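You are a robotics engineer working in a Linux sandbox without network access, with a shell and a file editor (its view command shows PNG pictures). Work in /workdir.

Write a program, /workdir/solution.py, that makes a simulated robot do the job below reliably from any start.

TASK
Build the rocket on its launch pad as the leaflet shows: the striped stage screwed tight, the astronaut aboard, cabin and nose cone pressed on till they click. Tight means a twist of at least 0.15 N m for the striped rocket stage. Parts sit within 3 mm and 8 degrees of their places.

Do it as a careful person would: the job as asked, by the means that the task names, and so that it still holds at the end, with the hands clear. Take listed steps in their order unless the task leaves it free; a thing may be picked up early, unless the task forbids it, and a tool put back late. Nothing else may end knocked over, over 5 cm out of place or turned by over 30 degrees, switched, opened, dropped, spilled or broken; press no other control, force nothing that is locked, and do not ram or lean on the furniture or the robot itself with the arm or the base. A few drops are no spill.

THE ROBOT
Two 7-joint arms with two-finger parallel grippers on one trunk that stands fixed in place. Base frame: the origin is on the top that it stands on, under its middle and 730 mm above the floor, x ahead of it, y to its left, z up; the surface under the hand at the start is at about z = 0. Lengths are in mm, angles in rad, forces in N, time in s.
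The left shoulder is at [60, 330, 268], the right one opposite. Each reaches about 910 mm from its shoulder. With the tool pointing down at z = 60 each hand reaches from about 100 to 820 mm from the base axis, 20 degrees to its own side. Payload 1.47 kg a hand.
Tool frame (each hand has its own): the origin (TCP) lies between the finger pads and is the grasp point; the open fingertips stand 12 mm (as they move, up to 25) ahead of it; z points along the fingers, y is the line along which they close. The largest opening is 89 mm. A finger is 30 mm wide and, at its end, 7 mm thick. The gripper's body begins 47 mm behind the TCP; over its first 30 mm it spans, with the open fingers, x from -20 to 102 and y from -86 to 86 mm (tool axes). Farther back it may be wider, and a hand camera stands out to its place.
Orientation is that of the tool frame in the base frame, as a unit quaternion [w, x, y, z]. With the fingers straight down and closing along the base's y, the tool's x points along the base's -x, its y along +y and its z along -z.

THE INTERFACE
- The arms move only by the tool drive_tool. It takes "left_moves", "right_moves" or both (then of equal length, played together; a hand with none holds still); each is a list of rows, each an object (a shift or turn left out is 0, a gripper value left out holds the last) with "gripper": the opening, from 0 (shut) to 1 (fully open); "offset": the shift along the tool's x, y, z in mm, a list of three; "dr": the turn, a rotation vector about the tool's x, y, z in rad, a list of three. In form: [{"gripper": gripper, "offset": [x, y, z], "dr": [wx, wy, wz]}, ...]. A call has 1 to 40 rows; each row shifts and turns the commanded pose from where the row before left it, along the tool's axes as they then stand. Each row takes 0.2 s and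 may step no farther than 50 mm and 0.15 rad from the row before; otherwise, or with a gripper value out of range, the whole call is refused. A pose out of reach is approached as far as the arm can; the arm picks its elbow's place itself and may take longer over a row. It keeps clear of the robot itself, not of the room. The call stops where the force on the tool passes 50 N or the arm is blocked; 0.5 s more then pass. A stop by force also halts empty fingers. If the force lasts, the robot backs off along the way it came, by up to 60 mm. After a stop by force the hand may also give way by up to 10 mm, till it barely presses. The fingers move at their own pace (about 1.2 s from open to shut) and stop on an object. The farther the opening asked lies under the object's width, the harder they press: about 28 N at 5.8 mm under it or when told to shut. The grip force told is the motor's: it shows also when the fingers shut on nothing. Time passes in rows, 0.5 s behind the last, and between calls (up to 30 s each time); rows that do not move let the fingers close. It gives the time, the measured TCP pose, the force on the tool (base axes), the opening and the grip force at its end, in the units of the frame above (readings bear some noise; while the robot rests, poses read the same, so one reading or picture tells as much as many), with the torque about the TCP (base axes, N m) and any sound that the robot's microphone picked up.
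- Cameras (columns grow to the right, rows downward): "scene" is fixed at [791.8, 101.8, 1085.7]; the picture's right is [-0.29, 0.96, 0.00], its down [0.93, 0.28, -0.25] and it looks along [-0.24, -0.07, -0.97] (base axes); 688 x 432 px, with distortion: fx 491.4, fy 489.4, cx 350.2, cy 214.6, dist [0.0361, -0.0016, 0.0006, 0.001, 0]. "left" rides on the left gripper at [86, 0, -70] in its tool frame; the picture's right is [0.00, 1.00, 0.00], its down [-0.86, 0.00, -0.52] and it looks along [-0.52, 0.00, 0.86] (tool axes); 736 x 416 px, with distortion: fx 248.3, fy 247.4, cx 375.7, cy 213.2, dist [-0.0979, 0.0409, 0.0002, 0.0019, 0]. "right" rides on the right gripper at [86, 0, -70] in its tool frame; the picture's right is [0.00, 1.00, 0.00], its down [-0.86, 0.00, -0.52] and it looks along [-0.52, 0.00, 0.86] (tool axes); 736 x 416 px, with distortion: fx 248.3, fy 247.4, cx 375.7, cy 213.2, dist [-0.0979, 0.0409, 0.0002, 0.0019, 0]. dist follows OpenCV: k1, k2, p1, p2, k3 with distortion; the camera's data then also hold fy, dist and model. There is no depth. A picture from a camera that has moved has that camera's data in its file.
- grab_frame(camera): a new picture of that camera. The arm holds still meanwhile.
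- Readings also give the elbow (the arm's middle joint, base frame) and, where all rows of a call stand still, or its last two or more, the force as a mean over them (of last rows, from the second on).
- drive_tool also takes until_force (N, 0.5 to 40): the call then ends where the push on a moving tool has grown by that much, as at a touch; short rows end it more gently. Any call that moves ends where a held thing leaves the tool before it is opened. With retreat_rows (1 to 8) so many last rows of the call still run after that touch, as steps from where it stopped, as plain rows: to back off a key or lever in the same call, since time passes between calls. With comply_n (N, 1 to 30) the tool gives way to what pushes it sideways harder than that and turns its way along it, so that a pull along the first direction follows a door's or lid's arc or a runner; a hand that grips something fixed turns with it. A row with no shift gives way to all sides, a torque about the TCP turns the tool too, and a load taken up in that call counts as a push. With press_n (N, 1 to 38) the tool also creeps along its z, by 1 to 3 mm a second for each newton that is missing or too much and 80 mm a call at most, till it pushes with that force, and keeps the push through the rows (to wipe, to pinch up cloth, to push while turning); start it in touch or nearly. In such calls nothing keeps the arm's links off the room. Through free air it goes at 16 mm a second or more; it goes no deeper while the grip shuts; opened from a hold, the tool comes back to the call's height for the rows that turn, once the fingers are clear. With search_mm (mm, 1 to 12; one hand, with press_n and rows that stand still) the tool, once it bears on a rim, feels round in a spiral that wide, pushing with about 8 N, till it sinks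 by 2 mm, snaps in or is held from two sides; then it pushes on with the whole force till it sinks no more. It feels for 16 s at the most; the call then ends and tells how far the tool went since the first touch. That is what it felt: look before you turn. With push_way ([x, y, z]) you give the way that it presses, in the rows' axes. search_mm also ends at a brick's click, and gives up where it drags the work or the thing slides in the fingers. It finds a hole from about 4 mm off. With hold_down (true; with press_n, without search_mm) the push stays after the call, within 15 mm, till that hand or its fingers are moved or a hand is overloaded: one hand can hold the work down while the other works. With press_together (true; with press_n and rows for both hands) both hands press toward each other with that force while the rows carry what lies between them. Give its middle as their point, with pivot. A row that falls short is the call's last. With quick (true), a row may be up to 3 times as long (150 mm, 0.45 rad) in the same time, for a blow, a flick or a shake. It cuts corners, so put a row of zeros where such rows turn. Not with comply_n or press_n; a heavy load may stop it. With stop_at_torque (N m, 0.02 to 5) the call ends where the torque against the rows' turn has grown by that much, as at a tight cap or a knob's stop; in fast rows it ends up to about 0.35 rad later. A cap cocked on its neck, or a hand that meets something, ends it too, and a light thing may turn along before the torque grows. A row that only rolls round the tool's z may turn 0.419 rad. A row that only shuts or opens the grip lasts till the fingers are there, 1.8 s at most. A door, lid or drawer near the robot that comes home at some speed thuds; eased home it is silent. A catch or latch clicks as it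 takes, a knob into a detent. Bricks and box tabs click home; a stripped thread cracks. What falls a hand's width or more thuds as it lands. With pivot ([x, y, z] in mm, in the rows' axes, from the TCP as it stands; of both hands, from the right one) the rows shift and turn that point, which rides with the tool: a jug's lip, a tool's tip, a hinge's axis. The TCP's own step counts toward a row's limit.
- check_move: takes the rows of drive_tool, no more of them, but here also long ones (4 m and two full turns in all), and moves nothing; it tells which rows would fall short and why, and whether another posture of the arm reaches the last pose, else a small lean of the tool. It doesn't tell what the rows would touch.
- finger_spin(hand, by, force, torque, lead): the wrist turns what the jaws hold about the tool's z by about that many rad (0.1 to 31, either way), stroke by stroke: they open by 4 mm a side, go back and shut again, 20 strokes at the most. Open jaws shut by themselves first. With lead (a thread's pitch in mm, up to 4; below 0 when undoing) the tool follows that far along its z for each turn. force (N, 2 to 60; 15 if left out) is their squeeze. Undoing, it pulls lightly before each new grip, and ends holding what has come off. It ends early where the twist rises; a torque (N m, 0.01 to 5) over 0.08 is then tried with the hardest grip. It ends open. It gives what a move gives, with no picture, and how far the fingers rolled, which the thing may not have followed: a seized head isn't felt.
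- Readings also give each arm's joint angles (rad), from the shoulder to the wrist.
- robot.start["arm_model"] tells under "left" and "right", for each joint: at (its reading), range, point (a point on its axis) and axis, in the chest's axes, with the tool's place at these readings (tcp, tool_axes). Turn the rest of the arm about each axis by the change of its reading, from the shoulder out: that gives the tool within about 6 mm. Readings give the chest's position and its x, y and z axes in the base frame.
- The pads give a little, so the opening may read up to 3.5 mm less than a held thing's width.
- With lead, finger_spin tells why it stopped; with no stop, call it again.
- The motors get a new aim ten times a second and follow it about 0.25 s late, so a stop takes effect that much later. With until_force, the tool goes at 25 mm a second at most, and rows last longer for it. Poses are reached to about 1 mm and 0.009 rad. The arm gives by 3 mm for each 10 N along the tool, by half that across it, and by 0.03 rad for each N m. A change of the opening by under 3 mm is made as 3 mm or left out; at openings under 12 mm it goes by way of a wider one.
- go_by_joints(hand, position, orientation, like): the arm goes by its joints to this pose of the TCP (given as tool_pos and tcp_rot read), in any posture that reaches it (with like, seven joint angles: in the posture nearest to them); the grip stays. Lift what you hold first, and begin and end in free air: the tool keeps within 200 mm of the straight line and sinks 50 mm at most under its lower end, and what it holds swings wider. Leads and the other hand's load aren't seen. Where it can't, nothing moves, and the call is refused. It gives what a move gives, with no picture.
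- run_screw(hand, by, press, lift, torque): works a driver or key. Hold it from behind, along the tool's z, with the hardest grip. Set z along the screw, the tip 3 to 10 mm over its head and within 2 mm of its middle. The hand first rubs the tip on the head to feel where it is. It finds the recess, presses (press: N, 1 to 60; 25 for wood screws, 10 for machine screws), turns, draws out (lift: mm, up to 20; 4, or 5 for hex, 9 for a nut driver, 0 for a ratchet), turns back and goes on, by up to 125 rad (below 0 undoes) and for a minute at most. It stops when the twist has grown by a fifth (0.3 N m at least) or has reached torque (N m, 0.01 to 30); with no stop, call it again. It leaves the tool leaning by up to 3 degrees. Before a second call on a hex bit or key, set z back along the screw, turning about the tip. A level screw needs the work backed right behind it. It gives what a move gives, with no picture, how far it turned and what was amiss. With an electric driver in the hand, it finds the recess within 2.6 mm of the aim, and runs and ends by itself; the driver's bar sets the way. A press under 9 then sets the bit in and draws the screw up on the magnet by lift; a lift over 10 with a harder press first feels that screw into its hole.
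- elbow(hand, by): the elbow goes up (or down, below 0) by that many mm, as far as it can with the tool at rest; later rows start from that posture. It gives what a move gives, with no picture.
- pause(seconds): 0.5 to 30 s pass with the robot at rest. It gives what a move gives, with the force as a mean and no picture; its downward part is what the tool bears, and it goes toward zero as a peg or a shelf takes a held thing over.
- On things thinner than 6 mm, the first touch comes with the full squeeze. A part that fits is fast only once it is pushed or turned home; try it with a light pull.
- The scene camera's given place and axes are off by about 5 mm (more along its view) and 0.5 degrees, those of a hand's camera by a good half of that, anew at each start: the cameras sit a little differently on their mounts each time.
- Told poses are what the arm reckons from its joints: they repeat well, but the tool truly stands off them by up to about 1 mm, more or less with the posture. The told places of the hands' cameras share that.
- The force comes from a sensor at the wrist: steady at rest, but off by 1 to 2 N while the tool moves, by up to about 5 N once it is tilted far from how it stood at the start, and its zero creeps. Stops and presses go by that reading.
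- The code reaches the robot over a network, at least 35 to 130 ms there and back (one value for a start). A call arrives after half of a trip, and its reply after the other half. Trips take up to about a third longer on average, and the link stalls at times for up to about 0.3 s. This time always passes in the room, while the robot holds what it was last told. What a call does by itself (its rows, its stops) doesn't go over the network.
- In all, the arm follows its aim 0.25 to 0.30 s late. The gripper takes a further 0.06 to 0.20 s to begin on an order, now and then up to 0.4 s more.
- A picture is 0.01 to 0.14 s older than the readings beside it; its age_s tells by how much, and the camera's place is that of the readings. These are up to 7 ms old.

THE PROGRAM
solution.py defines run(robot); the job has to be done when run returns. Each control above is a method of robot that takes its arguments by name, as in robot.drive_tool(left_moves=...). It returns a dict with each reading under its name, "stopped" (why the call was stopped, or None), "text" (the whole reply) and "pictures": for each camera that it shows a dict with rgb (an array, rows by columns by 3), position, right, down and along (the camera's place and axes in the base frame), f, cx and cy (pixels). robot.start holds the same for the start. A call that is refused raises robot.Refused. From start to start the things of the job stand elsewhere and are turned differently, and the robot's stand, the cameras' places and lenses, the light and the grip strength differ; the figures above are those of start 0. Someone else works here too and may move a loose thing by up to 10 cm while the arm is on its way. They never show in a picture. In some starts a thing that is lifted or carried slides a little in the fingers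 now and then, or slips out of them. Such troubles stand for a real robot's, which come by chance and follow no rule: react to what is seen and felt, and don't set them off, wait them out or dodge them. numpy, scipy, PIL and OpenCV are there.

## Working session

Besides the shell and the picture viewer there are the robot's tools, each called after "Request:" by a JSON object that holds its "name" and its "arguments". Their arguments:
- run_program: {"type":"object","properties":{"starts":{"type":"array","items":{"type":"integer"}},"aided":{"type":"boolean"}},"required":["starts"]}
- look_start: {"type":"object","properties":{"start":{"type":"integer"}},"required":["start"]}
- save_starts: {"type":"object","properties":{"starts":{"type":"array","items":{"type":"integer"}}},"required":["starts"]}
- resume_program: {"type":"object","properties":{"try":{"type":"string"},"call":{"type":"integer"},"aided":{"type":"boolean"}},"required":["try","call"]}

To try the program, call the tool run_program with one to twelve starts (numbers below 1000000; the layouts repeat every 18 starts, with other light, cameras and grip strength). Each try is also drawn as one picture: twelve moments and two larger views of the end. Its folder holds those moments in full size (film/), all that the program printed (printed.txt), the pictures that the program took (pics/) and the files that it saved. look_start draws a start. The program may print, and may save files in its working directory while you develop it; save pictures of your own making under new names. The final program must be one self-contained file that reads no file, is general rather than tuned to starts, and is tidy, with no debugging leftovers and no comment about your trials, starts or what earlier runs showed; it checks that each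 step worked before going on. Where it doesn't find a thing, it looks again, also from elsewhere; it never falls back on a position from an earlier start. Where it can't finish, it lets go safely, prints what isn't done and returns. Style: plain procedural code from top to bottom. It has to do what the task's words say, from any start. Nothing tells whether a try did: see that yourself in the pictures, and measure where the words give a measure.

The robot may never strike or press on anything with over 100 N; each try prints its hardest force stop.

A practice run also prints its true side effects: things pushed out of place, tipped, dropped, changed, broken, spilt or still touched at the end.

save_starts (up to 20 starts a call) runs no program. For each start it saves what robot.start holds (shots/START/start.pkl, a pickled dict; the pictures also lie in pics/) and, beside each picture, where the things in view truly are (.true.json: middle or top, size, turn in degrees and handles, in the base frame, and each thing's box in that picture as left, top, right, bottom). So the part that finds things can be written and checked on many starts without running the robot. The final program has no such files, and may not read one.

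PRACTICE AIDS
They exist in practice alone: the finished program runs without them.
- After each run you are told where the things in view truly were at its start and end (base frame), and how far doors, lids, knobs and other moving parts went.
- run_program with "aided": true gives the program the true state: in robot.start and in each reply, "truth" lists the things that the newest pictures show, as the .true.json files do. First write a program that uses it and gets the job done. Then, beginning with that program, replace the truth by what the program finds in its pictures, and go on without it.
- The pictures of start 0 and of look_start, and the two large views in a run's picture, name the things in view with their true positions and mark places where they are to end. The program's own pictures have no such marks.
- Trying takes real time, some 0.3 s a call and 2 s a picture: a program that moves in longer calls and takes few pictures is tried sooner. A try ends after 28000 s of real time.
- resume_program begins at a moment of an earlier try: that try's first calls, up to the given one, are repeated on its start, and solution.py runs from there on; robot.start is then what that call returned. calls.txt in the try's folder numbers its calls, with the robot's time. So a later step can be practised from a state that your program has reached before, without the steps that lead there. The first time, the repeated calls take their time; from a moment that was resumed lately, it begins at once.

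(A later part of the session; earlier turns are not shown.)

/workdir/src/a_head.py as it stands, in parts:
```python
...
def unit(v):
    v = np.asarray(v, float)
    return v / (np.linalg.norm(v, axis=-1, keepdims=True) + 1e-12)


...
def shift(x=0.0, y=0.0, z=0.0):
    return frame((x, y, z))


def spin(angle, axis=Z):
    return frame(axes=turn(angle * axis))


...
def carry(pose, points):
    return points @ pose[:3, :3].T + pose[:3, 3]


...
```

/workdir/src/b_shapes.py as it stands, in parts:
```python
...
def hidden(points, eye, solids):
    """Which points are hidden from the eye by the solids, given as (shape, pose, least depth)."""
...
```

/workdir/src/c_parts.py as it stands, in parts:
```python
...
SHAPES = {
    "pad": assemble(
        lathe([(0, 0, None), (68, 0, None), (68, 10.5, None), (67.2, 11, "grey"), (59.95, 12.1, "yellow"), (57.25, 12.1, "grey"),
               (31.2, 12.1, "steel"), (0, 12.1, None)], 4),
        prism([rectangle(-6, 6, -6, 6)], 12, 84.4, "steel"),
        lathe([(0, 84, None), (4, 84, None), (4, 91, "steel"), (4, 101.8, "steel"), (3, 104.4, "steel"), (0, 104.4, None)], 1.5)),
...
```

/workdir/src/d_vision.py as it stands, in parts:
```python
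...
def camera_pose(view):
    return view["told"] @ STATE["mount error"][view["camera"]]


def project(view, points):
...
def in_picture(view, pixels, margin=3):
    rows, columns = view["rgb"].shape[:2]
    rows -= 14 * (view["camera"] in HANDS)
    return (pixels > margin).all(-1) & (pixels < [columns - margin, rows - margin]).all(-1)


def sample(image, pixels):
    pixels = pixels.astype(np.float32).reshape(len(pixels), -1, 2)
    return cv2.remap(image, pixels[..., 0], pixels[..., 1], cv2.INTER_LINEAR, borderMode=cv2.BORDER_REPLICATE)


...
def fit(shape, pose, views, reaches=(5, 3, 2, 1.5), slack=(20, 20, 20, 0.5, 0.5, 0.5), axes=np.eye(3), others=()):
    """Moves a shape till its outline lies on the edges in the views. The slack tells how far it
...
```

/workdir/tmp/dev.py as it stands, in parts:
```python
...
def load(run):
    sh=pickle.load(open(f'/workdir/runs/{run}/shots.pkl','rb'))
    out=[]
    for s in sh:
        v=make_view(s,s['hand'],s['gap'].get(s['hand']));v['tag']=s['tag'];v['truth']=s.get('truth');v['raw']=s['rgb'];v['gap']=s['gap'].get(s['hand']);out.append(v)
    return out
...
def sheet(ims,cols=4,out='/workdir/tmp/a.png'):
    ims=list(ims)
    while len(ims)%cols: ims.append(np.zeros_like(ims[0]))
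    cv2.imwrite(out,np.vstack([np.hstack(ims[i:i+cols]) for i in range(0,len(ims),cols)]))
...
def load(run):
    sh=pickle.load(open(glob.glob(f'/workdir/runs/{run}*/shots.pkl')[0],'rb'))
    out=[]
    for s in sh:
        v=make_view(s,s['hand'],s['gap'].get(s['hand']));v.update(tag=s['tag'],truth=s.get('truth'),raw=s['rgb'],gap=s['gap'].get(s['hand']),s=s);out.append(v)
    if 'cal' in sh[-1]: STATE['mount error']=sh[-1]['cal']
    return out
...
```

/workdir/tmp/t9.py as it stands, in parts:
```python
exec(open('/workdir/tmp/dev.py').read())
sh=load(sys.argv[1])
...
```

Request:
{"name": "run_program", "arguments": {"starts": [27,28,29,30,31,32,33,34,35], "aided": true}}

```text
start 27: the program ran to its end; ended at 30 s after 19 calls; force stops 0; side effects: none; picture: runs/017_start27/film.png
truly, at the start (base frame, mm): launch pad middle [480.0, 45.0, 52.0], turned 137.0 degrees; rocket nozzle middle [527.0, -367.0, 24.0], turned -160.0 degrees; slotted tail section middle [404.0, -152.0, 22.0], turned -54.0 degrees; locking ring middle [524.0, -114.0, 5.0], turned -34.0 degrees; rocket fin middle [562.0, 287.0, 43.0], turned 90.0 degrees; rocket fin middle [512.0, 287.0, 43.0], turned 90.0 degrees; rocket fin middle [462.0, 287.0, 43.0], turned 90.0 degrees; rocket fin middle [412.0, 287.0, 43.0], turned 90.0 degrees; astronaut figure middle [299.0, 312.0, 23.0], turned 78.0 degrees; striped rocket stage middle [333.0, -346.0, 41.0], turned -70.0 degrees; rocket cabin middle [528.0, 495.0, 20.0], turned -59.0 degrees; nose cone middle [336.0, 484.0, 19.0], turned 5.0 degrees; toy rocket leaflet middle [206.0, 43.0, 133.0], turned 89.0 degrees; hull board middle [471.0, -307.0, 6.0], turned 85.0 degrees; fin board middle [496.0, 348.0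, 17.0], turned 90.0 degrees
truly, at the end (base frame, mm): launch pad middle [480.0, 45.0, 52.0], turned 137.0 degrees; rocket nozzle middle [527.0, -367.0, 24.0], turned -160.0 degrees; slotted tail section middle [404.0, -152.0, 22.0], turned -54.0 degrees; locking ring middle [524.0, -114.0, 5.0], turned -34.0 degrees; rocket fin middle [562.0, 287.0, 43.0], turned 90.0 degrees; rocket fin middle [512.0, 287.0, 43.0], turned 90.0 degrees; rocket fin middle [462.0, 287.0, 43.0], turned 90.0 degrees; rocket fin middle [412.0, 287.0, 43.0], turned 90.0 degrees; astronaut figure middle [299.0, 312.0, 23.0], turned 78.0 degrees; striped rocket stage middle [333.0, -346.0, 41.0], turned -70.0 degrees; rocket cabin middle [528.0, 495.0, 20.0], turned -59.0 degrees; nose cone middle [336.0, 484.0, 19.0], turned 5.0 degrees; fin board middle [496.0, 348.0, 17.0], turned 90.0 degrees; hull board middle [471.0, -307.0, 6.0], turned 85.0 degrees; green test lead middle [381.0, 590.0, 3.0]; green lead plug middle [281.0, 552.0, 7.0], turned 90.0 degrees
left 1 [586.28  -8.37 373.56] [ 0.55  0.29  0.03  1.36 -0.02  1.2   0.03]
left 1 [330.   265.55 375.81] [ 0.5  -0.56  0.01  2.13 -0.3   1.73  2.06]
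left 1 [555.55 340.   375.81] [-0.02 -0.21 -0.01  1.96  0.01  1.05 -0.03]
right 1 [586.28   8.37 373.56] [ 0.56  0.28  0.01  1.36 -0.01  1.2   0.02]
right 1 [ 330.   -265.55  375.81] [ 0.5  -0.55  0.01  2.13 -0.3   1.73  2.06]
right 1 [ 555.55 -340.    375.81] [ 0.   -0.21 -0.02  1.96  0.01  1.04 -0.03]
real 28 cpu 0 pictures 7

start 28: the program ran to its end; ended at 33 s after 19 calls; force stops 0; side effects: none; picture: runs/017_start28/film.png
truly, at the start (base frame, mm): launch pad middle [470.0, -77.0, 52.0], turned 126.0 degrees; rocket nozzle middle [649.0, -71.0, 12.0], turned 121.0 degrees; slotted tail section middle [292.0, -314.0, 22.0], turned -97.0 degrees; locking ring middle [624.0, -341.0, 12.0], turned -4.0 degrees; rocket fin middle [530.0, 177.0, 43.0], turned 89.0 degrees; rocket fin middle [480.0, 179.0, 43.0], turned 89.0 degrees; rocket fin middle [430.0, 180.0, 43.0], turned 89.0 degrees; rocket fin middle [380.0, 181.0, 43.0], turned 89.0 degrees; astronaut figure middle [388.0, 46.0, 23.0], turned 93.0 degrees; striped rocket stage middle [475.0, -524.0, 24.0], turned 174.0 degrees; rocket cabin middle [565.0, 383.0, 20.0], turned -159.0 degrees; nose cone middle [407.0, 387.0, 23.0], turned 134.0 degrees; toy rocket leaflet middle [184.0, -17.0, 133.0], turned 96.0 degrees; fin board middle [467.0, 240.0, 17.0], turned 89.0 degrees; hull board middle [468.0, -341.0, 6.0], turned 93.0 degrees
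truly, at the end (base frame, mm): launch pad middle [470.0, -77.0, 52.0], turned 126.0 degrees; rocket nozzle middle [649.0, -71.0, 12.0], turned 121.0 degrees; slotted tail section middle [292.0, -314.0, 22.0], turned -97.0 degrees; locking ring middle [624.0, -341.0, 12.0], turned -4.0 degrees; rocket fin middle [530.0, 177.0, 43.0], turned 89.0 degrees; rocket fin middle [480.0, 179.0, 43.0], turned 89.0 degrees; rocket fin middle [430.0, 180.0, 43.0], turned 89.0 degrees; rocket fin middle [380.0, 181.0, 43.0], turned 89.0 degrees; astronaut figure middle [388.0, 46.0, 23.0], turned 93.0 degrees; striped rocket stage middle [475.0, -524.0, 24.0], turned 174.0 degrees; rocket cabin middle [565.0, 383.0, 20.0], turned -159.0 degrees; nose cone middle [407.0, 387.0, 23.0], turned 134.0 degrees; green test lead middle [381.0, 490.0, 3.0]; hull board middle [468.0, -341.0, 6.0], turned 93.0 degrees; green lead plug middle [281.0, 452.0, 7.0], turned 90.0 degrees; green lead plug middle [281.0, 528.0, 7.0], turned 90.0 degrees
left 1 [586.28  -8.37 373.56] [ 0.56  0.28  0.01  1.36 -0.01  1.2   0.03]
left 1 [330.   265.55 375.81] [ 0.5  -0.55  0.01  2.13 -0.3   1.74  2.05]
left 1 [555.55 340.   375.81] [-0.   -0.21 -0.02  1.96  0.    1.04 -0.02]
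right 1 [586.28   8.37 373.56] [ 0.56  0.28  0.02  1.36 -0.01  1.2   0.03]
right 1 [ 330.   -265.55  375.81] [ 0.5  -0.55  0.01  2.13 -0.3   1.74  2.06]
right 1 [ 555.55 -340.    375.81] [-0.01 -0.21 -0.01  1.96  0.    1.04 -0.02]
real 31 cpu 0 pictures 7

start 29: the program ran to its end; ended at 31 s after 19 calls; force stops 0; side effects: none; picture: runs/017_start29/film.png
truly, at the start (base frame, mm): launch pad middle [462.0, -52.0, 52.0], turned 132.0 degrees; rocket nozzle middle [647.0, -424.0, 19.0], turned -77.0 degrees; slotted tail section middle [508.0, -307.0, 34.0], turned 173.0 degrees; locking ring middle [523.0, -466.0, 17.0], turned -25.0 degrees; rocket fin middle [560.0, 187.0, 43.0], turned 88.0 degrees; rocket fin middle [510.0, 189.0, 43.0], turned 88.0 degrees; rocket fin middle [460.0, 190.0, 43.0], turned 88.0 degrees; rocket fin middle [410.0, 191.0, 43.0], turned 88.0 degrees; astronaut figure middle [194.0, 226.0, 23.0], turned -58.0 degrees; striped rocket stage middle [375.0, -197.0, 29.0], turned 129.0 degrees; rocket cabin middle [440.0, 344.0, 32.0], turned -52.0 degrees; nose cone middle [593.0, 107.0, 25.0], turned 22.0 degrees; fin board middle [497.0, 250.0, 17.0], turned 88.0 degrees; toy rocket leaflet middle [192.0, -35.0, 133.0], turned 93.0 degrees; hull board middle [488.0, -381.0, 6.0], turned 97.0 degrees
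truly, at the end (base frame, mm): launch pad middle [462.0, -52.0, 52.0], turned 132.0 degrees; rocket nozzle middle [647.0, -424.0, 19.0], turned -77.0 degrees; slotted tail section middle [508.0, -307.0, 34.0], turned 173.0 degrees; locking ring middle [523.0, -466.0, 17.0], turned -25.0 degrees; rocket fin middle [560.0, 187.0, 43.0], turned 88.0 degrees; rocket fin middle [510.0, 189.0, 43.0], turned 88.0 degrees; rocket fin middle [460.0, 190.0, 43.0], turned 88.0 degrees; rocket fin middle [410.0, 191.0, 43.0], turned 88.0 degrees; astronaut figure middle [194.0, 226.0, 23.0], turned -58.0 degrees; striped rocket stage middle [375.0, -197.0, 29.0], turned 129.0 degrees; rocket cabin middle [440.0, 344.0, 32.0], turned -52.0 degrees; nose cone middle [593.0, 107.0, 25.0], turned 22.0 degrees; green test lead middle [381.0, 490.0, 3.0]; hull board middle [488.0, -381.0, 6.0], turned 97.0 degrees; green lead plug middle [281.0, 452.0, 7.0], turned 90.0 degrees; green lead plug middle [281.0, 528.0, 7.0], turned 90.0 degrees
left 1 [586.28  -8.37 373.56] [ 0.56  0.29  0.01  1.35 -0.01  1.2   0.03]
left 1 [330.   265.55 375.81] [ 0.5  -0.56  0.01  2.13 -0.3   1.73  2.05]
left 1 [555.55 340.   375.81] [ 0.01 -0.22 -0.03  1.97 -0.01  1.04 -0.01]
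right 1 [586.28   8.37 373.56] [ 0.55  0.28  0.03  1.36 -0.02  1.2   0.04]
right 1 [ 330.   -265.55  375.81] [ 0.5  -0.56  0.01  2.13 -0.3   1.73  2.06]
right 1 [ 555.55 -340.    375.81] [-0.03 -0.21  0.    1.96  0.01  1.05 -0.03]
real 29 cpu 0 pictures 7

start 30: the program ran to its end; ended at 31 s after 19 calls; force stops 0; side effects: none; picture: runs/017_start30/film.png
truly, at the start (base frame, mm): launch pad middle [450.0, -32.0, 52.0], turned 125.0 degrees; rocket nozzle middle [512.0, -485.0, 20.0], turned 153.0 degrees; slotted tail section middle [639.0, -353.0, 27.0], turned 143.0 degrees; locking ring middle [384.0, -224.0, 17.0], turned 138.0 degrees; rocket fin middle [586.0, 252.0, 43.0], turned 100.0 degrees; rocket fin middle [537.0, 244.0, 43.0], turned 100.0 degrees; rocket fin middle [488.0, 236.0, 43.0], turned 100.0 degrees; rocket fin middle [438.0, 227.0, 43.0], turned 100.0 degrees; astronaut figure middle [655.0, 121.0, 23.0], turned -166.0 degrees; striped rocket stage middle [588.0, -131.0, 29.0], turned -175.0 degrees; rocket cabin middle [656.0, 425.0, 26.0], turned -60.0 degrees; nose cone middle [485.0, 108.0, 20.0], turned -35.0 degrees; fin board middle [512.0, 302.0, 17.0], turned 100.0 degrees; hull board middle [471.0, -350.0, 6.0], turned 85.0 degrees; toy rocket leaflet middle [198.0, -2.0, 133.0], turned 93.0 degrees; green lead plug middle [281.0, 502.0, 7.0], turned 90.0 degrees
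truly, at the end (base frame, mm): launch pad middle [450.0, -32.0, 52.0], turned 125.0 degrees; rocket nozzle middle [512.0, -485.0, 20.0], turned 153.0 degrees; slotted tail section middle [639.0, -353.0, 27.0], turned 143.0 degrees; locking ring middle [384.0, -224.0, 17.0], turned 138.0 degrees; rocket fin middle [586.0, 252.0, 43.0], turned 100.0 degrees; rocket fin middle [537.0, 244.0, 43.0], turned 100.0 degrees; rocket fin middle [488.0, 236.0, 43.0], turned 100.0 degrees; rocket fin middle [438.0, 227.0, 43.0], turned 100.0 degrees; astronaut figure middle [655.0, 121.0, 23.0], turned -166.0 degrees; striped rocket stage middle [588.0, -131.0, 29.0], turned -175.0 degrees; rocket cabin middle [656.0, 425.0, 26.0], turned -60.0 degrees; nose cone middle [485.0, 108.0, 20.0], turned -35.0 degrees; hull board middle [471.0, -350.0, 6.0], turned 85.0 degrees; green test lead middle [381.0, 540.0, 3.0]; green lead plug middle [281.0, 502.0, 7.0], turned 90.0 degrees; fin board middle [512.0, 302.0, 17.0], turned 100.0 degrees
left 1 [586.28  -8.37 373.56] [ 0.56  0.28  0.02  1.36 -0.02  1.2   0.03]
left 1 [330.   265.55 375.81] [ 0.5  -0.55  0.01  2.13 -0.3   1.73  2.06]
left 1 [555.55 340.   375.81] [-0.   -0.22 -0.02  1.97  0.    1.04 -0.02]
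right 1 [586.28   8.37 373.56] [ 0.56  0.28  0.02  1.36 -0.02  1.19  0.04]
right 1 [ 330.   -265.55  375.81] [ 0.5  -0.56  0.01  2.13 -0.3   1.73  2.06]
right 1 [ 555.55 -340.    375.81] [-0.01 -0.21 -0.01  1.96  0.01  1.05 -0.03]
real 29 cpu 0 pictures 7

start 31: the program ran to its end; ended at 30 s after 19 calls; force stops 0; side effects: none; picture: runs/017_start31/film.png
truly, at the start (base frame, mm): launch pad middle [446.0, -51.0, 52.0], turned 165.0 degrees; rocket nozzle middle [426.0, -355.0, 24.0], turned -13.0 degrees; slotted tail section middle [366.0, -494.0, 29.0], turned 103.0 degrees; locking ring middle [599.0, -431.0, 17.0], turned 157.0 degrees; rocket fin middle [537.0, 172.0, 43.0], turned 78.0 degrees; rocket fin middle [488.0, 182.0, 43.0], turned 78.0 degrees; rocket fin middle [440.0, 193.0, 43.0], turned 78.0 degrees; rocket fin middle [391.0, 204.0, 43.0], turned 78.0 degrees; astronaut figure middle [526.0, 67.0, 23.0], turned 96.0 degrees; striped rocket stage middle [642.0, -307.0, 34.0], turned -52.0 degrees; rocket cabin middle [652.0, 269.0, 27.0], turned -164.0 degrees; nose cone middle [433.0, 437.0, 20.0], turned 93.0 degrees; hull board middle [477.0, -355.0, 6.0], turned 90.0 degrees; toy rocket leaflet middle [182.0, -45.0, 133.0], turned 93.0 degrees; fin board middle [487.0, 245.0, 17.0], turned 78.0 degrees
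truly, at the end (base frame, mm): launch pad middle [446.0, -51.0, 52.0], turned 165.0 degrees; rocket nozzle middle [426.0, -355.0, 24.0], turned -13.0 degrees; slotted tail section middle [366.0, -494.0, 29.0], turned 103.0 degrees; locking ring middle [599.0, -431.0, 17.0], turned 157.0 degrees; rocket fin middle [537.0, 172.0, 43.0], turned 78.0 degrees; rocket fin middle [488.0, 182.0, 43.0], turned 78.0 degrees; rocket fin middle [440.0, 193.0, 43.0], turned 78.0 degrees; rocket fin middle [391.0, 204.0, 43.0], turned 78.0 degrees; astronaut figure middle [526.0, 67.0, 23.0], turned 96.0 degrees; striped rocket stage middle [642.0, -307.0, 34.0], turned -52.0 degrees; rocket cabin middle [652.0, 269.0, 27.0], turned -164.0 degrees; nose cone middle [433.0, 437.0, 20.0], turned 93.0 degrees; green test lead middle [380.0, 490.0, 3.0]; hull board middle [477.0, -355.0, 6.0], turned 90.0 degrees; green lead plug middle [280.0, 452.0, 7.0], turned 90.0 degrees; green lead plug middle [281.0, 528.0, 7.0], turned 90.0 degrees
left 1 [586.28  -8.37 373.56] [ 0.56  0.29  0.02  1.35 -0.02  1.2   0.03]
left 1 [330.   265.55 375.81] [ 0.5  -0.56  0.01  2.13 -0.3   1.73  2.06]
left 1 [555.55 340.   375.81] [-0.01 -0.21 -0.01  1.96  0.01  1.05 -0.03]
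right 1 [586.28   8.37 373.56] [ 0.56  0.28  0.01  1.36 -0.01  1.2   0.03]
right 1 [ 330.   -265.55  375.81] [ 0.5  -0.56  0.01  2.13 -0.3   1.73  2.05]
right 1 [ 555.55 -340.    375.81] [-0.01 -0.21 -0.02  1.96  0.01  1.05 -0.03]
real 29 cpu 0 pictures 7

start 32: the program ran to its end; ended at 31 s after 19 calls; force stops 0; side effects: none; picture: runs/017_start32/film.png
truly, at the start (base frame, mm): launch pad middle [385.0, 80.0, 52.0], turned 26.0 degrees; rocket nozzle middle [353.0, -248.0, 20.0], turned -108.0 degrees; slotted tail section middle [90.0, -117.0, 34.0], turned -136.0 degrees; locking ring middle [183.0, -262.0, 17.0], turned -169.0 degrees; rocket fin middle [639.0, 156.0, 43.0], turned 46.0 degrees; rocket fin middle [603.0, 191.0, 43.0], turned 46.0 degrees; rocket fin middle [567.0, 225.0, 43.0], turned 46.0 degrees; rocket fin middle [531.0, 259.0, 43.0], turned 46.0 degrees; astronaut figure middle [776.0, 121.0, 23.0], turned -135.0 degrees; striped rocket stage middle [262.0, -96.0, 41.0], turned 85.0 degrees; rocket cabin middle [671.0, 56.0, 26.0], turned -66.0 degrees; nose cone middle [736.0, 444.0, 20.0], turned -82.0 degrees; toy rocket leaflet middle [228.0, 256.0, 133.0], turned 41.0 degrees; hull board middle [222.0, -164.0, 6.0], turned 41.0 degrees; fin board middle [635.0, 245.0, 17.0], turned 46.0 degrees
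truly, at the end (base frame, mm): launch pad middle [385.0, 80.0, 52.0], turned 26.0 degrees; rocket nozzle middle [353.0, -248.0, 20.0], turned -108.0 degrees; slotted tail section middle [90.0, -117.0, 34.0], turned -136.0 degrees; locking ring middle [183.0, -262.0, 17.0], turned -169.0 degrees; rocket fin middle [639.0, 156.0, 43.0], turned 46.0 degrees; rocket fin middle [603.0, 191.0, 43.0], turned 46.0 degrees; rocket fin middle [567.0, 225.0, 43.0], turned 46.0 degrees; rocket fin middle [531.0, 259.0, 43.0], turned 46.0 degrees; astronaut figure middle [776.0, 121.0, 23.0], turned -135.0 degrees; striped rocket stage middle [262.0, -96.0, 41.0], turned 85.0 degrees; rocket cabin middle [671.0, 56.0, 26.0], turned -66.0 degrees; nose cone middle [736.0, 444.0, 20.0], turned -82.0 degrees; toy rocket leaflet middle [242.0, 244.0, 133.0], turned 44.0 degrees; green lead plug middle [659.0, 546.0, 7.0], turned 45.0 degrees; fin board middle [635.0, 245.0, 17.0], turned 46.0 degrees; hull board middle [222.0, -164.0, 6.0], turned 41.0 degrees
left 1 [586.28  -8.37 373.56] [ 0.56  0.29  0.03  1.35 -0.02  1.2   0.04]
left 1 [330.   265.55 375.81] [ 0.5  -0.55  0.01  2.13 -0.3   1.73  2.06]
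left 1 [555.55 340.   375.81] [-0.02 -0.21 -0.01  1.96  0.01  1.04 -0.03]
right 1 [586.28   8.37 373.56] [ 0.56  0.29  0.02  1.35 -0.01  1.2   0.03]
right 1 [ 330.   -265.55  375.81] [ 0.51 -0.55  0.01  2.13 -0.3   1.74  2.06]
right 1 [ 555.55 -340.    375.81] [-0.   -0.21 -0.02  1.96  0.    1.05 -0.02]
real 30 cpu 0 pictures 7

start 33: the program ran to its end; ended at 32 s after 19 calls; force stops 0; side effects: none; picture: runs/017_start33/film.png
truly, at the start (base frame, mm): launch pad middle [436.0, 56.0, 52.0], turned -148.0 degrees; rocket nozzle middle [356.0, -307.0, 24.0], turned -95.0 degrees; slotted tail section middle [434.0, -221.0, 34.0], turned 48.0 degrees; locking ring middle [468.0, -370.0, 14.0], turned 161.0 degrees; rocket fin middle [554.0, 330.0, 43.0], turned 87.0 degrees; rocket fin middle [504.0, 332.0, 43.0], turned 87.0 degrees; rocket fin middle [454.0, 335.0, 43.0], turned 87.0 degrees; rocket fin middle [404.0, 337.0, 43.0], turned 87.0 degrees; astronaut figure middle [638.0, 118.0, 23.0], turned -33.0 degrees; striped rocket stage middle [576.0, -56.0, 24.0], turned -18.0 degrees; rocket cabin middle [605.0, 522.0, 28.0], turned -101.0 degrees; nose cone middle [465.0, 545.0, 23.0], turned 0.0 degrees; toy rocket leaflet middle [190.0, 42.0, 133.0], turned 89.0 degrees; fin board middle [492.0, 394.0, 17.0], turned 87.0 degrees; hull board middle [480.0, -240.0, 6.0], turned 89.0 degrees
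truly, at the end (base frame, mm): launch pad middle [436.0, 56.0, 52.0], turned -148.0 degrees; rocket nozzle middle [356.0, -307.0, 24.0], turned -95.0 degrees; slotted tail section middle [434.0, -221.0, 34.0], turned 48.0 degrees; locking ring middle [468.0, -370.0, 14.0], turned 161.0 degrees; rocket fin middle [554.0, 330.0, 43.0], turned 87.0 degrees; rocket fin middle [504.0, 332.0, 43.0], turned 87.0 degrees; rocket fin middle [454.0, 335.0, 43.0], turned 87.0 degrees; rocket fin middle [404.0, 337.0, 43.0], turned 87.0 degrees; astronaut figure middle [638.0, 118.0, 23.0], turned -33.0 degrees; striped rocket stage middle [576.0, -56.0, 24.0], turned -18.0 degrees; rocket cabin middle [605.0, 522.0, 28.0], turned -101.0 degrees; nose cone middle [465.0, 545.0, 23.0], turned 0.0 degrees; fin board middle [492.0, 394.0, 17.0], turned 87.0 degrees; hull board middle [480.0, -240.0, 6.0], turned 89.0 degrees; green lead plug middle [281.0, 602.0, 7.0], turned 90.0 degrees; green test lead middle [381.0, 640.0, 3.0]
left 1 [586.28  -8.37 373.56] [ 0.56  0.29  0.02  1.36 -0.01  1.2   0.02]
left 1 [330.   265.55 375.81] [ 0.5  -0.55  0.01  2.13 -0.3   1.73  2.05]
left 1 [555.55 340.   375.81] [ 0.   -0.21 -0.02  1.96 -0.    1.04 -0.02]
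right 1 [586.28   8.37 373.56] [ 0.55  0.28  0.02  1.36 -0.01  1.2   0.02]
right 1 [ 330.   -265.55  375.81] [ 0.5  -0.55  0.01  2.13 -0.3   1.73  2.06]
right 1 [ 555.55 -340.    375.81] [ 0.02 -0.21 -0.04  1.96 -0.    1.05 -0.02]
real 29 cpu 0 pictures 7

start 34: the program ran to its end; ended at 31 s after 19 calls; force stops 0; side effects: none; picture: runs/017_start34/film.png
truly, at the start (base frame, mm): launch pad middle [455.0, 6.0, 52.0], turned 93.0 degrees; rocket nozzle middle [543.0, -163.0, 24.0], turned 14.0 degrees; slotted tail section middle [458.0, -335.0, 34.0], turned 123.0 degrees; locking ring middle [632.0, 1.0, 5.0], turned -168.0 degrees; rocket fin middle [551.0, 275.0, 43.0], turned 84.0 degrees; rocket fin middle [501.0, 280.0, 43.0], turned 84.0 degrees; rocket fin middle [451.0, 285.0, 43.0], turned 84.0 degrees; rocket fin middle [401.0, 290.0, 43.0], turned 84.0 degrees; astronaut figure middle [586.0, 118.0, 23.0], turned 166.0 degrees; striped rocket stage middle [467.0, -85.0, 29.0], turned -179.0 degrees; rocket cabin middle [392.0, 150.0, 20.0], turned -92.0 degrees; nose cone middle [335.0, 526.0, 20.0], turned -178.0 degrees; fin board middle [492.0, 342.0, 17.0], turned 84.0 degrees; toy rocket leaflet middle [180.0, -2.0, 133.0], turned 93.0 degrees; hull board middle [505.0, -247.0, 6.0], turned 85.0 degrees
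truly, at the end (base frame, mm): launch pad middle [455.0, 6.0, 52.0], turned 93.0 degrees; rocket nozzle middle [543.0, -163.0, 24.0], turned 14.0 degrees; slotted tail section middle [458.0, -335.0, 34.0], turned 123.0 degrees; locking ring middle [632.0, 1.0, 5.0], turned -168.0 degrees; rocket fin middle [551.0, 275.0, 43.0], turned 84.0 degrees; rocket fin middle [501.0, 280.0, 43.0], turned 84.0 degrees; rocket fin middle [451.0, 285.0, 43.0], turned 84.0 degrees; rocket fin middle [401.0, 290.0, 43.0], turned 84.0 degrees; astronaut figure middle [586.0, 118.0, 23.0], turned 166.0 degrees; striped rocket stage middle [467.0, -85.0, 29.0], turned -179.0 degrees; rocket cabin middle [392.0, 150.0, 20.0], turned -92.0 degrees; nose cone middle [335.0, 526.0, 20.0], turned -178.0 degrees; fin board middle [492.0, 342.0, 17.0], turned 84.0 degrees; green test lead middle [381.0, 590.0, 3.0]; green lead plug middle [280.0, 552.0, 7.0], turned 90.0 degrees; hull board middle [505.0, -247.0, 6.0], turned 85.0 degrees
left 1 [586.28  -8.37 373.56] [ 0.57  0.28  0.01  1.36 -0.01  1.2   0.03]
left 1 [330.   265.55 375.81] [ 0.5  -0.56  0.01  2.13 -0.3   1.73  2.06]
left 1 [555.55 340.   375.81] [-0.01 -0.21 -0.01  1.96  0.01  1.04 -0.02]
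right 1 [586.28   8.37 373.56] [ 0.56  0.28  0.02  1.36 -0.02  1.19  0.03]
right 1 [ 330.   -265.55  375.81] [ 0.51 -0.56  0.01  2.13 -0.3   1.73  2.06]
right 1 [ 555.55 -340.    375.81] [ 0.01 -0.21 -0.03  1.96  0.01  1.05 -0.03]
real 29 cpu 0 pictures 7

start 35: the program ran to its end; ended at 32 s after 19 calls; force stops 0; side effects: none; picture: runs/017_start35/film.png
truly, at the start (base frame, mm): launch pad middle [484.0, 42.0, 52.0], turned -81.0 degrees; rocket nozzle middle [431.0, -78.0, 12.0], turned 90.0 degrees; slotted tail section middle [405.0, -275.0, 34.0], turned -39.0 degrees; locking ring middle [643.0, -294.0, 17.0], turned -136.0 degrees; rocket fin middle [550.0, 279.0, 43.0], turned 90.0 degrees; rocket fin middle [500.0, 279.0, 43.0], turned 90.0 degrees; rocket fin middle [450.0, 279.0, 43.0], turned 90.0 degrees; rocket fin middle [400.0, 279.0, 43.0], turned 90.0 degrees; astronaut figure middle [670.0, 347.0, 23.0], turned -38.0 degrees; striped rocket stage middle [514.0, -459.0, 29.0], turned -39.0 degrees; rocket cabin middle [504.0, 475.0, 27.0], turned 179.0 degrees; nose cone middle [398.0, 185.0, 20.0], turned -174.0 degrees; fin board middle [485.0, 340.0, 17.0], turned 90.0 degrees; toy rocket leaflet middle [184.0, 26.0, 133.0], turned 83.0 degrees; hull board middle [510.0, -301.0, 6.0], turned 70.0 degrees
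truly, at the end (base frame, mm): launch pad middle [484.0, 42.0, 52.0], turned -81.0 degrees; rocket nozzle middle [431.0, -78.0, 12.0], turned 90.0 degrees; slotted tail section middle [405.0, -275.0, 34.0], turned -39.0 degrees; locking ring middle [643.0, -294.0, 17.0], turned -136.0 degrees; rocket fin middle [550.0, 279.0, 43.0], turned 90.0 degrees; rocket fin middle [500.0, 279.0, 43.0], turned 90.0 degrees; rocket fin middle [450.0, 279.0, 43.0], turned 90.0 degrees; rocket fin middle [400.0, 279.0, 43.0], turned 90.0 degrees; astronaut figure middle [670.0, 347.0, 23.0], turned -38.0 degrees; striped rocket stage middle [514.0, -459.0, 29.0], turned -39.0 degrees; rocket cabin middle [504.0, 475.0, 27.0], turned 179.0 degrees; nose cone middle [398.0, 185.0, 20.0], turned -174.0 degrees; fin board middle [485.0, 340.0, 17.0], turned 90.0 degrees; green test lead middle [381.0, 590.0, 3.0]; hull board middle [510.0, -301.0, 6.0], turned 70.0 degrees; green lead plug middle [281.0, 552.0, 7.0], turned 90.0 degrees
left 1 [586.28  -8.37 373.56] [ 0.55  0.28  0.03  1.36 -0.02  1.2   0.04]
left 1 [330.   265.55 375.81] [ 0.5  -0.55  0.01  2.13 -0.3   1.73  2.06]
left 1 [555.55 340.   375.81] [-0.   -0.21 -0.02  1.96  0.    1.04 -0.02]
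right 1 [586.28   8.37 373.56] [ 0.55  0.28  0.03  1.36 -0.01  1.2   0.03]
right 1 [ 330.   -265.55  375.81] [ 0.5  -0.55  0.02  2.13 -0.3   1.73  2.06]
right 1 [ 555.55 -340.    375.81] [-0.01 -0.21 -0.01  1.96  0.01  1.05 -0.02]
real 30 cpu 0 pictures 7
```

```bash
cd /workdir && cat > tmp/t10.py <<'E'
exec(open('/workdir/tmp/dev.py').read())
k=int(sys.argv[1]);ims=[]
for s in range(18,36):
    sh=load(f'01[67]_start{s}')
    im=cv2.resize(sh[k]['raw'][...,::-1],(490,277),interpolation=cv2.INTER_AREA);cv2.putText(im,str(s),(3,14),0,.5,(0,255,255),1);ims.append(im)
sheet(ims,4)
E
python3 tmp/t10.py 1
```

```text
(no output)
```

View /workdir/tmp/a.png

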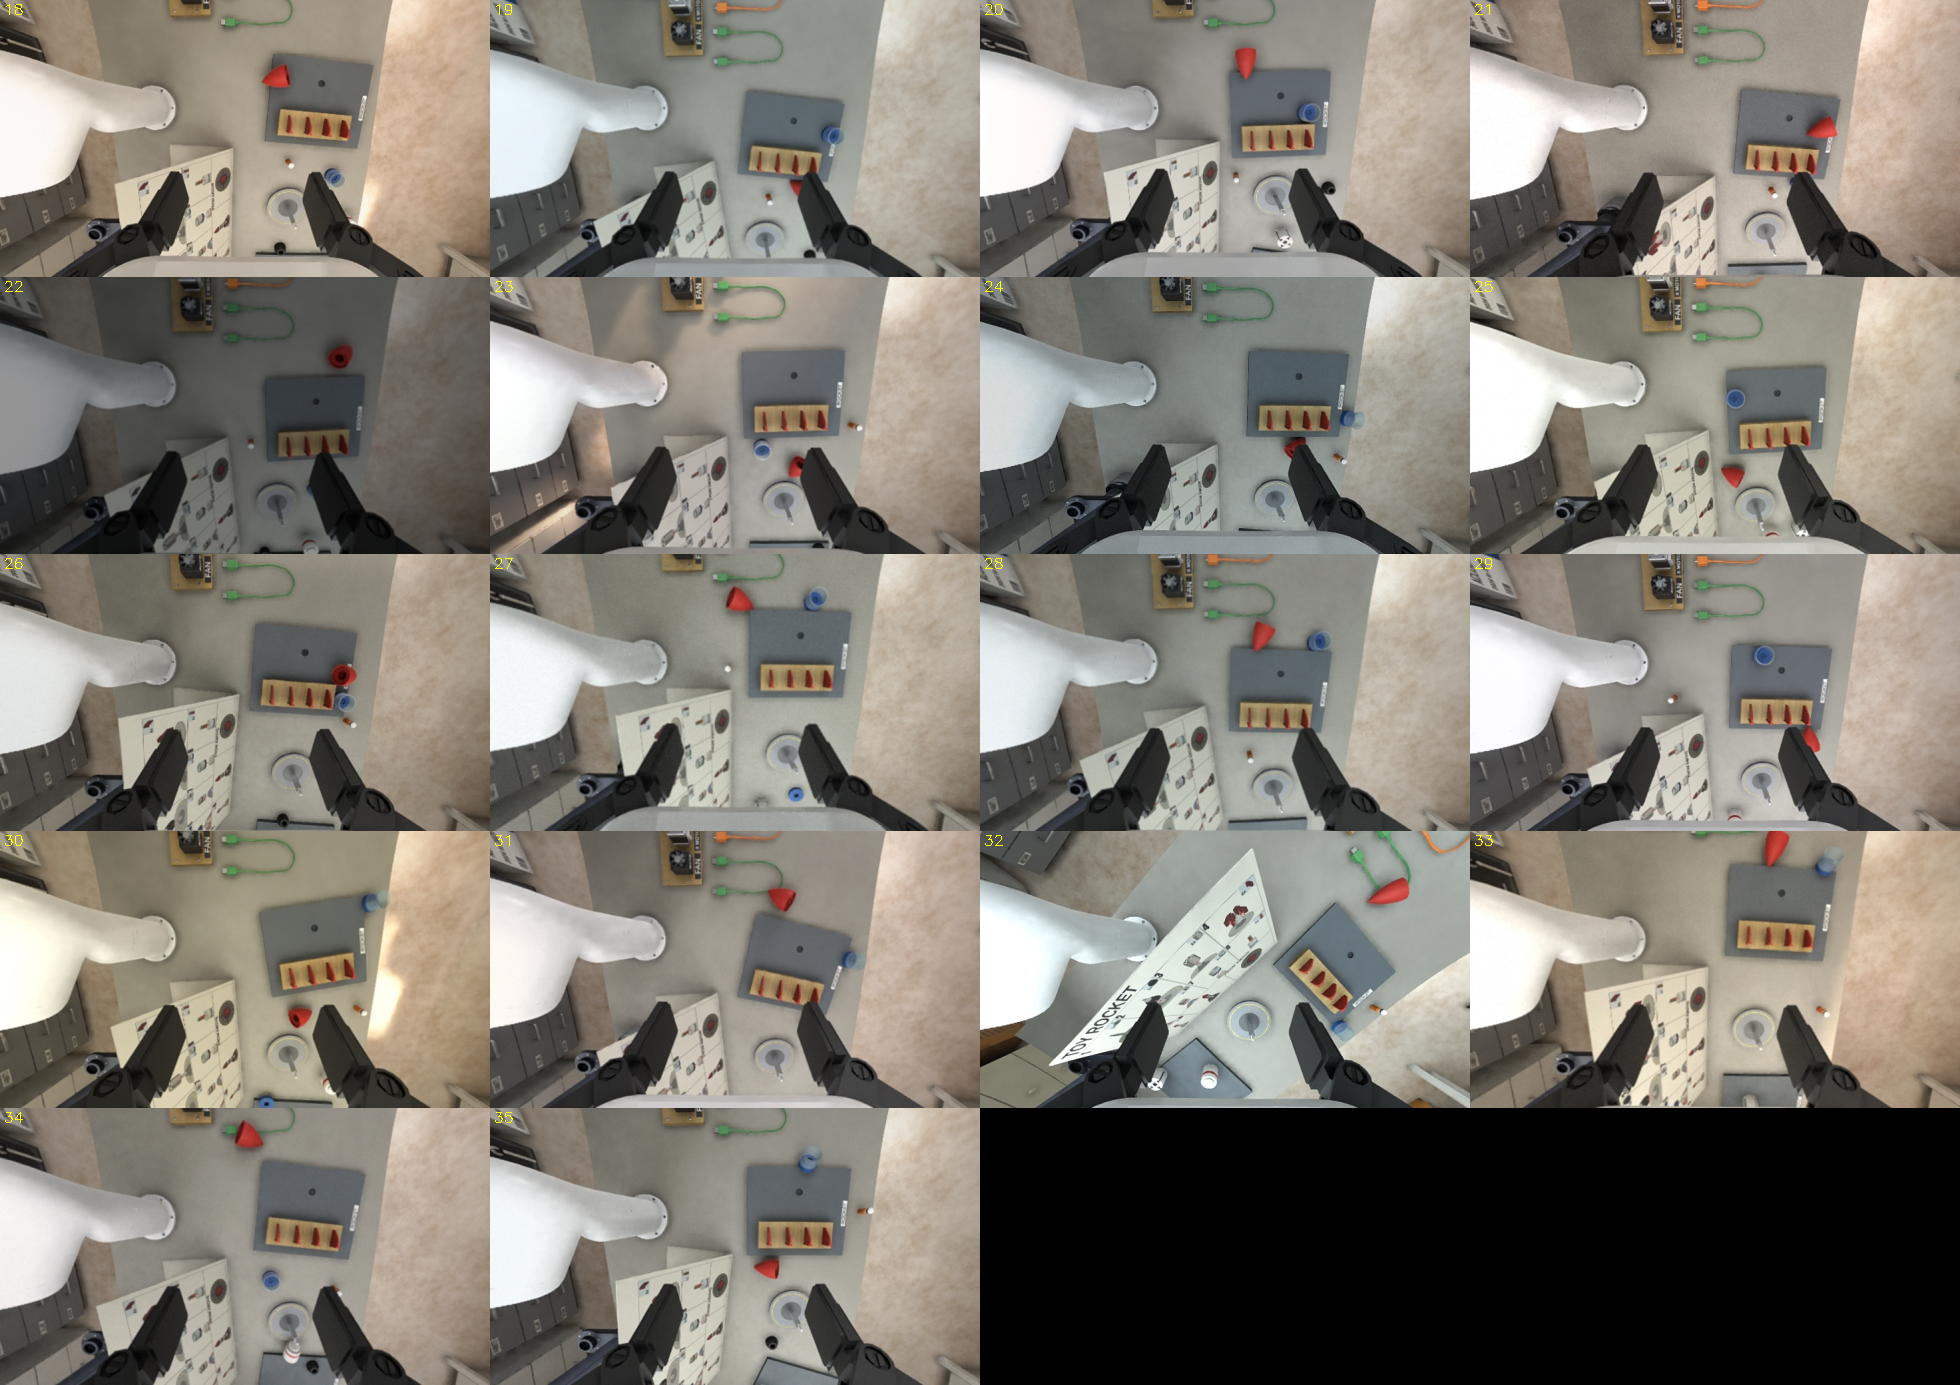

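```bash
cd /workdir && cat > tmp/t11.py <<'E'
exec(open('/workdir/tmp/dev.py').read())
import collections
KIND=dict(pad='pad', nozzle='nozzle', tail='tail', ring='locking', fin='rocket fin', astronaut='astro', stage='stage', cabin='cabin', nose='nose', leaflet='leaflet')
def truths(s):
    T=pickle.load(open(glob.glob(f'/workdir/runs/01[67]_start{s}/truth0.pkl')[0],'rb'));out=[]
    for t in T:
        n=t['name'];k=([k for k,w in KIND.items() if w in n] or [n])[0]
        if k in SHAPES: out.append((k,shift(*t['centre'])@spin(np.radians(t['yaw']))@shift(*-SHAPES[k]['middle']),t))
    return out
if __name__=='__main__':
  data=collections.defaultdict(list)
  for s in range(18,36):
    sh=load(f'01[67]_start{s}');T=truths(s)
    for v in sh[:6]:
        g=np.stack(np.meshgrid(np.arange(280,680,10.),np.arange(-550,550,10.),0.),-1).reshape(-1,3)
        px=project(v,g);ok=in_picture(v,px);c=sample(v['rgb'],px[ok])[:,0]
        b=c.mean(1);ref=np.median(c[(b>np.percentile(b,45))&(b<np.percentile(b,80))],0)
        if s in (18,22,30): print(s,v['camera'],ref)
        eye=camera_pose(v)[:3,3]
        for k,p,t in T:
            if t['tilt']>3 or k=='nose': continue
            if np.linalg.norm(p[:3,3]-eye)>620: continue
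            p=fit(SHAPES[k],p,[v],(3,2,1.5),(4,4,.1,.001,.001,.01))
            S=SHAPES[k];P=carry(p,S['spots']);N=S['normals']@p[:3,:3].T
            ok=((N*unit(eye-P)).sum(1)>.4)&in_picture(v,project(v,P),20)
            ok&=~hidden(P,eye,v['blockers']+[(SHAPES[a],b,.5) for a,b,_ in T])
            if ok.sum()==0: continue
            c=np.log((sample(v['rgb'],project(v,P[ok]))[:,0]+4)/(ref+4))
            for pt,x in zip(S['paints'][ok],c): data[k,pt].append([x[0]-x[1],x[2]-x[1],x.max()])
  for k,x in sorted(data.items()):
    x=np.array(x);print(k,len(x),*[np.percentile(x[:,i],[10,25,50,75,90]) for i in range(3)])
E
python3 tmp/t11.py
```

```text
18 left [155.35 143.84 125.48]
18 left [170.12 159.57 142.38]
18 left [186.9  174.29 154.72]
18 right [160.21 151.33 132.69]
18 right [182.68 174.08 153.55]
18 right [147.3  139.22 120.49]
22 left [78.9  79.39 77.58]
22 left [86.06 86.61 83.79]
22 left [96.12 97.06 94.13]
22 right [184.75 188.29 181.59]
22 right [151.67 154.89 149.17]
22 right [144.24 147.14 141.15]
30 left [151.43 142.85 120.06]
30 left [163.55 155.4  132.45]
30 left [185.8  176.3  150.68]
30 right [154.78 142.27 125.4 ]
30 right [154.69 143.5  126.68]
30 right [163.86 149.97 131.25]
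('astronaut', np.str_('black')) 78 [-0.01  0.    0.02  0.04  0.11] [-0.05 -0.    0.01  0.03  0.04] [-0.29 -0.16  0.04  0.27  0.34]
('astronaut', np.str_('orange')) 969 [0.07 0.17 0.33 0.47 0.55] [-0.59 -0.45 -0.25 -0.09 -0.02] [-0.35 -0.22 -0.06  0.08  0.2 ]
('astronaut', np.str_('white')) 1280 [-0.04 -0.03 -0.02 -0.01  0.02] [0.02 0.03 0.04 0.06 0.08] [0.22 0.34 0.43 0.49 0.56]
('cabin', np.str_('blue')) 1700 [-0.41 -0.36 -0.23 -0.17 -0.12] [0.19 0.25 0.34 0.48 0.52] [-0.26 -0.17 -0.09 -0.01  0.06]
('cabin', np.str_('glass')) 1160 [-0.23 -0.19 -0.14 -0.09 -0.05] [0.05 0.1  0.22 0.29 0.35] [-0.22 -0.11 -0.03  0.05  0.13]
('fin', np.str_('red')) 5571 [0.3  0.59 0.77 0.97 1.04] [-0.32 -0.27 -0.22 -0.16 -0.09] [-0.51 -0.39 -0.16  0.02  0.11]
('fin board', np.str_('slate')) 10711 [-0.09 -0.08 -0.08 -0.07 -0.05] [0.07 0.09 0.1  0.1  0.11] [-0.45 -0.35 -0.3  -0.26 -0.22]
('fin board', np.str_('wood')) 3870 [0.12 0.14 0.15 0.17 0.29] [-0.33 -0.31 -0.29 -0.26 -0.24] [-0.18 -0.07  0.03  0.09  0.13]
('hull board', np.str_('slate')) 13050 [-0.09 -0.08 -0.08 -0.07 -0.06] [0.08 0.09 0.1  0.1  0.11] [-0.4  -0.27 -0.18 -0.12 -0.07]
('leaflet', np.str_('paper')) 1839 [-0.02 -0.01 -0.    0.    0.03] [-0.02 -0.01 -0.01  0.    0.01] [-0.29  0.02  0.2   0.26  0.29]
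('nozzle', np.str_('black')) 1438 [-0.06 -0.04 -0.02 -0.01  0.  ] [0.   0.03 0.06 0.09 0.11] [-1.71 -1.56 -1.28 -0.87 -0.7 ]
('pad', np.str_('grey')) 9133 [-0.05 -0.04 -0.03 -0.02 -0.01] [-0.01  0.02  0.05  0.07  0.08] [0.04 0.09 0.14 0.18 0.21]
('pad', np.str_('steel')) 5836 [-0.05 -0.04 -0.03 -0.02 -0.02] [0.04 0.05 0.07 0.08 0.09] [-0.66 -0.27 -0.1   0.15  0.33]
('pad', np.str_('yellow')) 2720 [-0.03 -0.02 -0.    0.01  0.02] [-0.15 -0.13 -0.09 -0.06 -0.  ] [0.09 0.13 0.17 0.22 0.26]
('ring', np.str_('blue')) 2079 [-0.44 -0.4  -0.36 -0.33 -0.29] [0.4  0.44 0.47 0.49 0.52] [0.01 0.11 0.18 0.22 0.26]
('stage', np.str_('red')) 71 [0.03 0.05 0.2  0.34 0.56] [-0.01  0.    0.02  0.03  0.05] [-0.46 -0.36 -0.07  0.12  0.22]
('stage', np.str_('white')) 3294 [-0.05 -0.03 -0.02 -0.    0.01] [0.03 0.03 0.04 0.07 0.09] [0.13 0.37 0.47 0.58 0.64]
('tail', np.str_('white')) 2181 [-0.04 -0.03 -0.02 -0.01 -0.  ] [0.02 0.03 0.05 0.06 0.09] [-0.12  0.15  0.44  0.53  0.59]
```

```bash
cd /workdir && cat > tmp/t12.py <<'E'
exec(open('/workdir/tmp/dev.py').read())
ims=[]
for s,k in ((18,0),(22,1),(30,3),(32,2)):
    v=load(f'01[67]_start{s}')[k]
    g=np.stack(np.meshgrid(np.arange(280,680,10.),np.arange(-550,550,10.),0.),-1).reshape(-1,3)
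    px=project(v,g);ok=in_picture(v,px);c=sample(v['rgb'],px[ok])[:,0]
    b=c.mean(1);ref=np.median(c[(b>np.percentile(b,45))&(b<np.percentile(b,80))],0)
    c=np.log((v['rgb']+4)/(ref+4))
    g8=lambda a:cv2.cvtColor(np.clip(a,0,255).astype(np.uint8),cv2.COLOR_GRAY2BGR)
    ims+=[v['raw'][...,::-1],g8(128+(c[...,2]-c[...,0])*500),g8(128+c.max(2)*220)]
sheet([cv2.resize(i,(660,373),interpolation=cv2.INTER_AREA) for i in ims],3)
E
python3 tmp/t12.py
```

```text
(no output)
```

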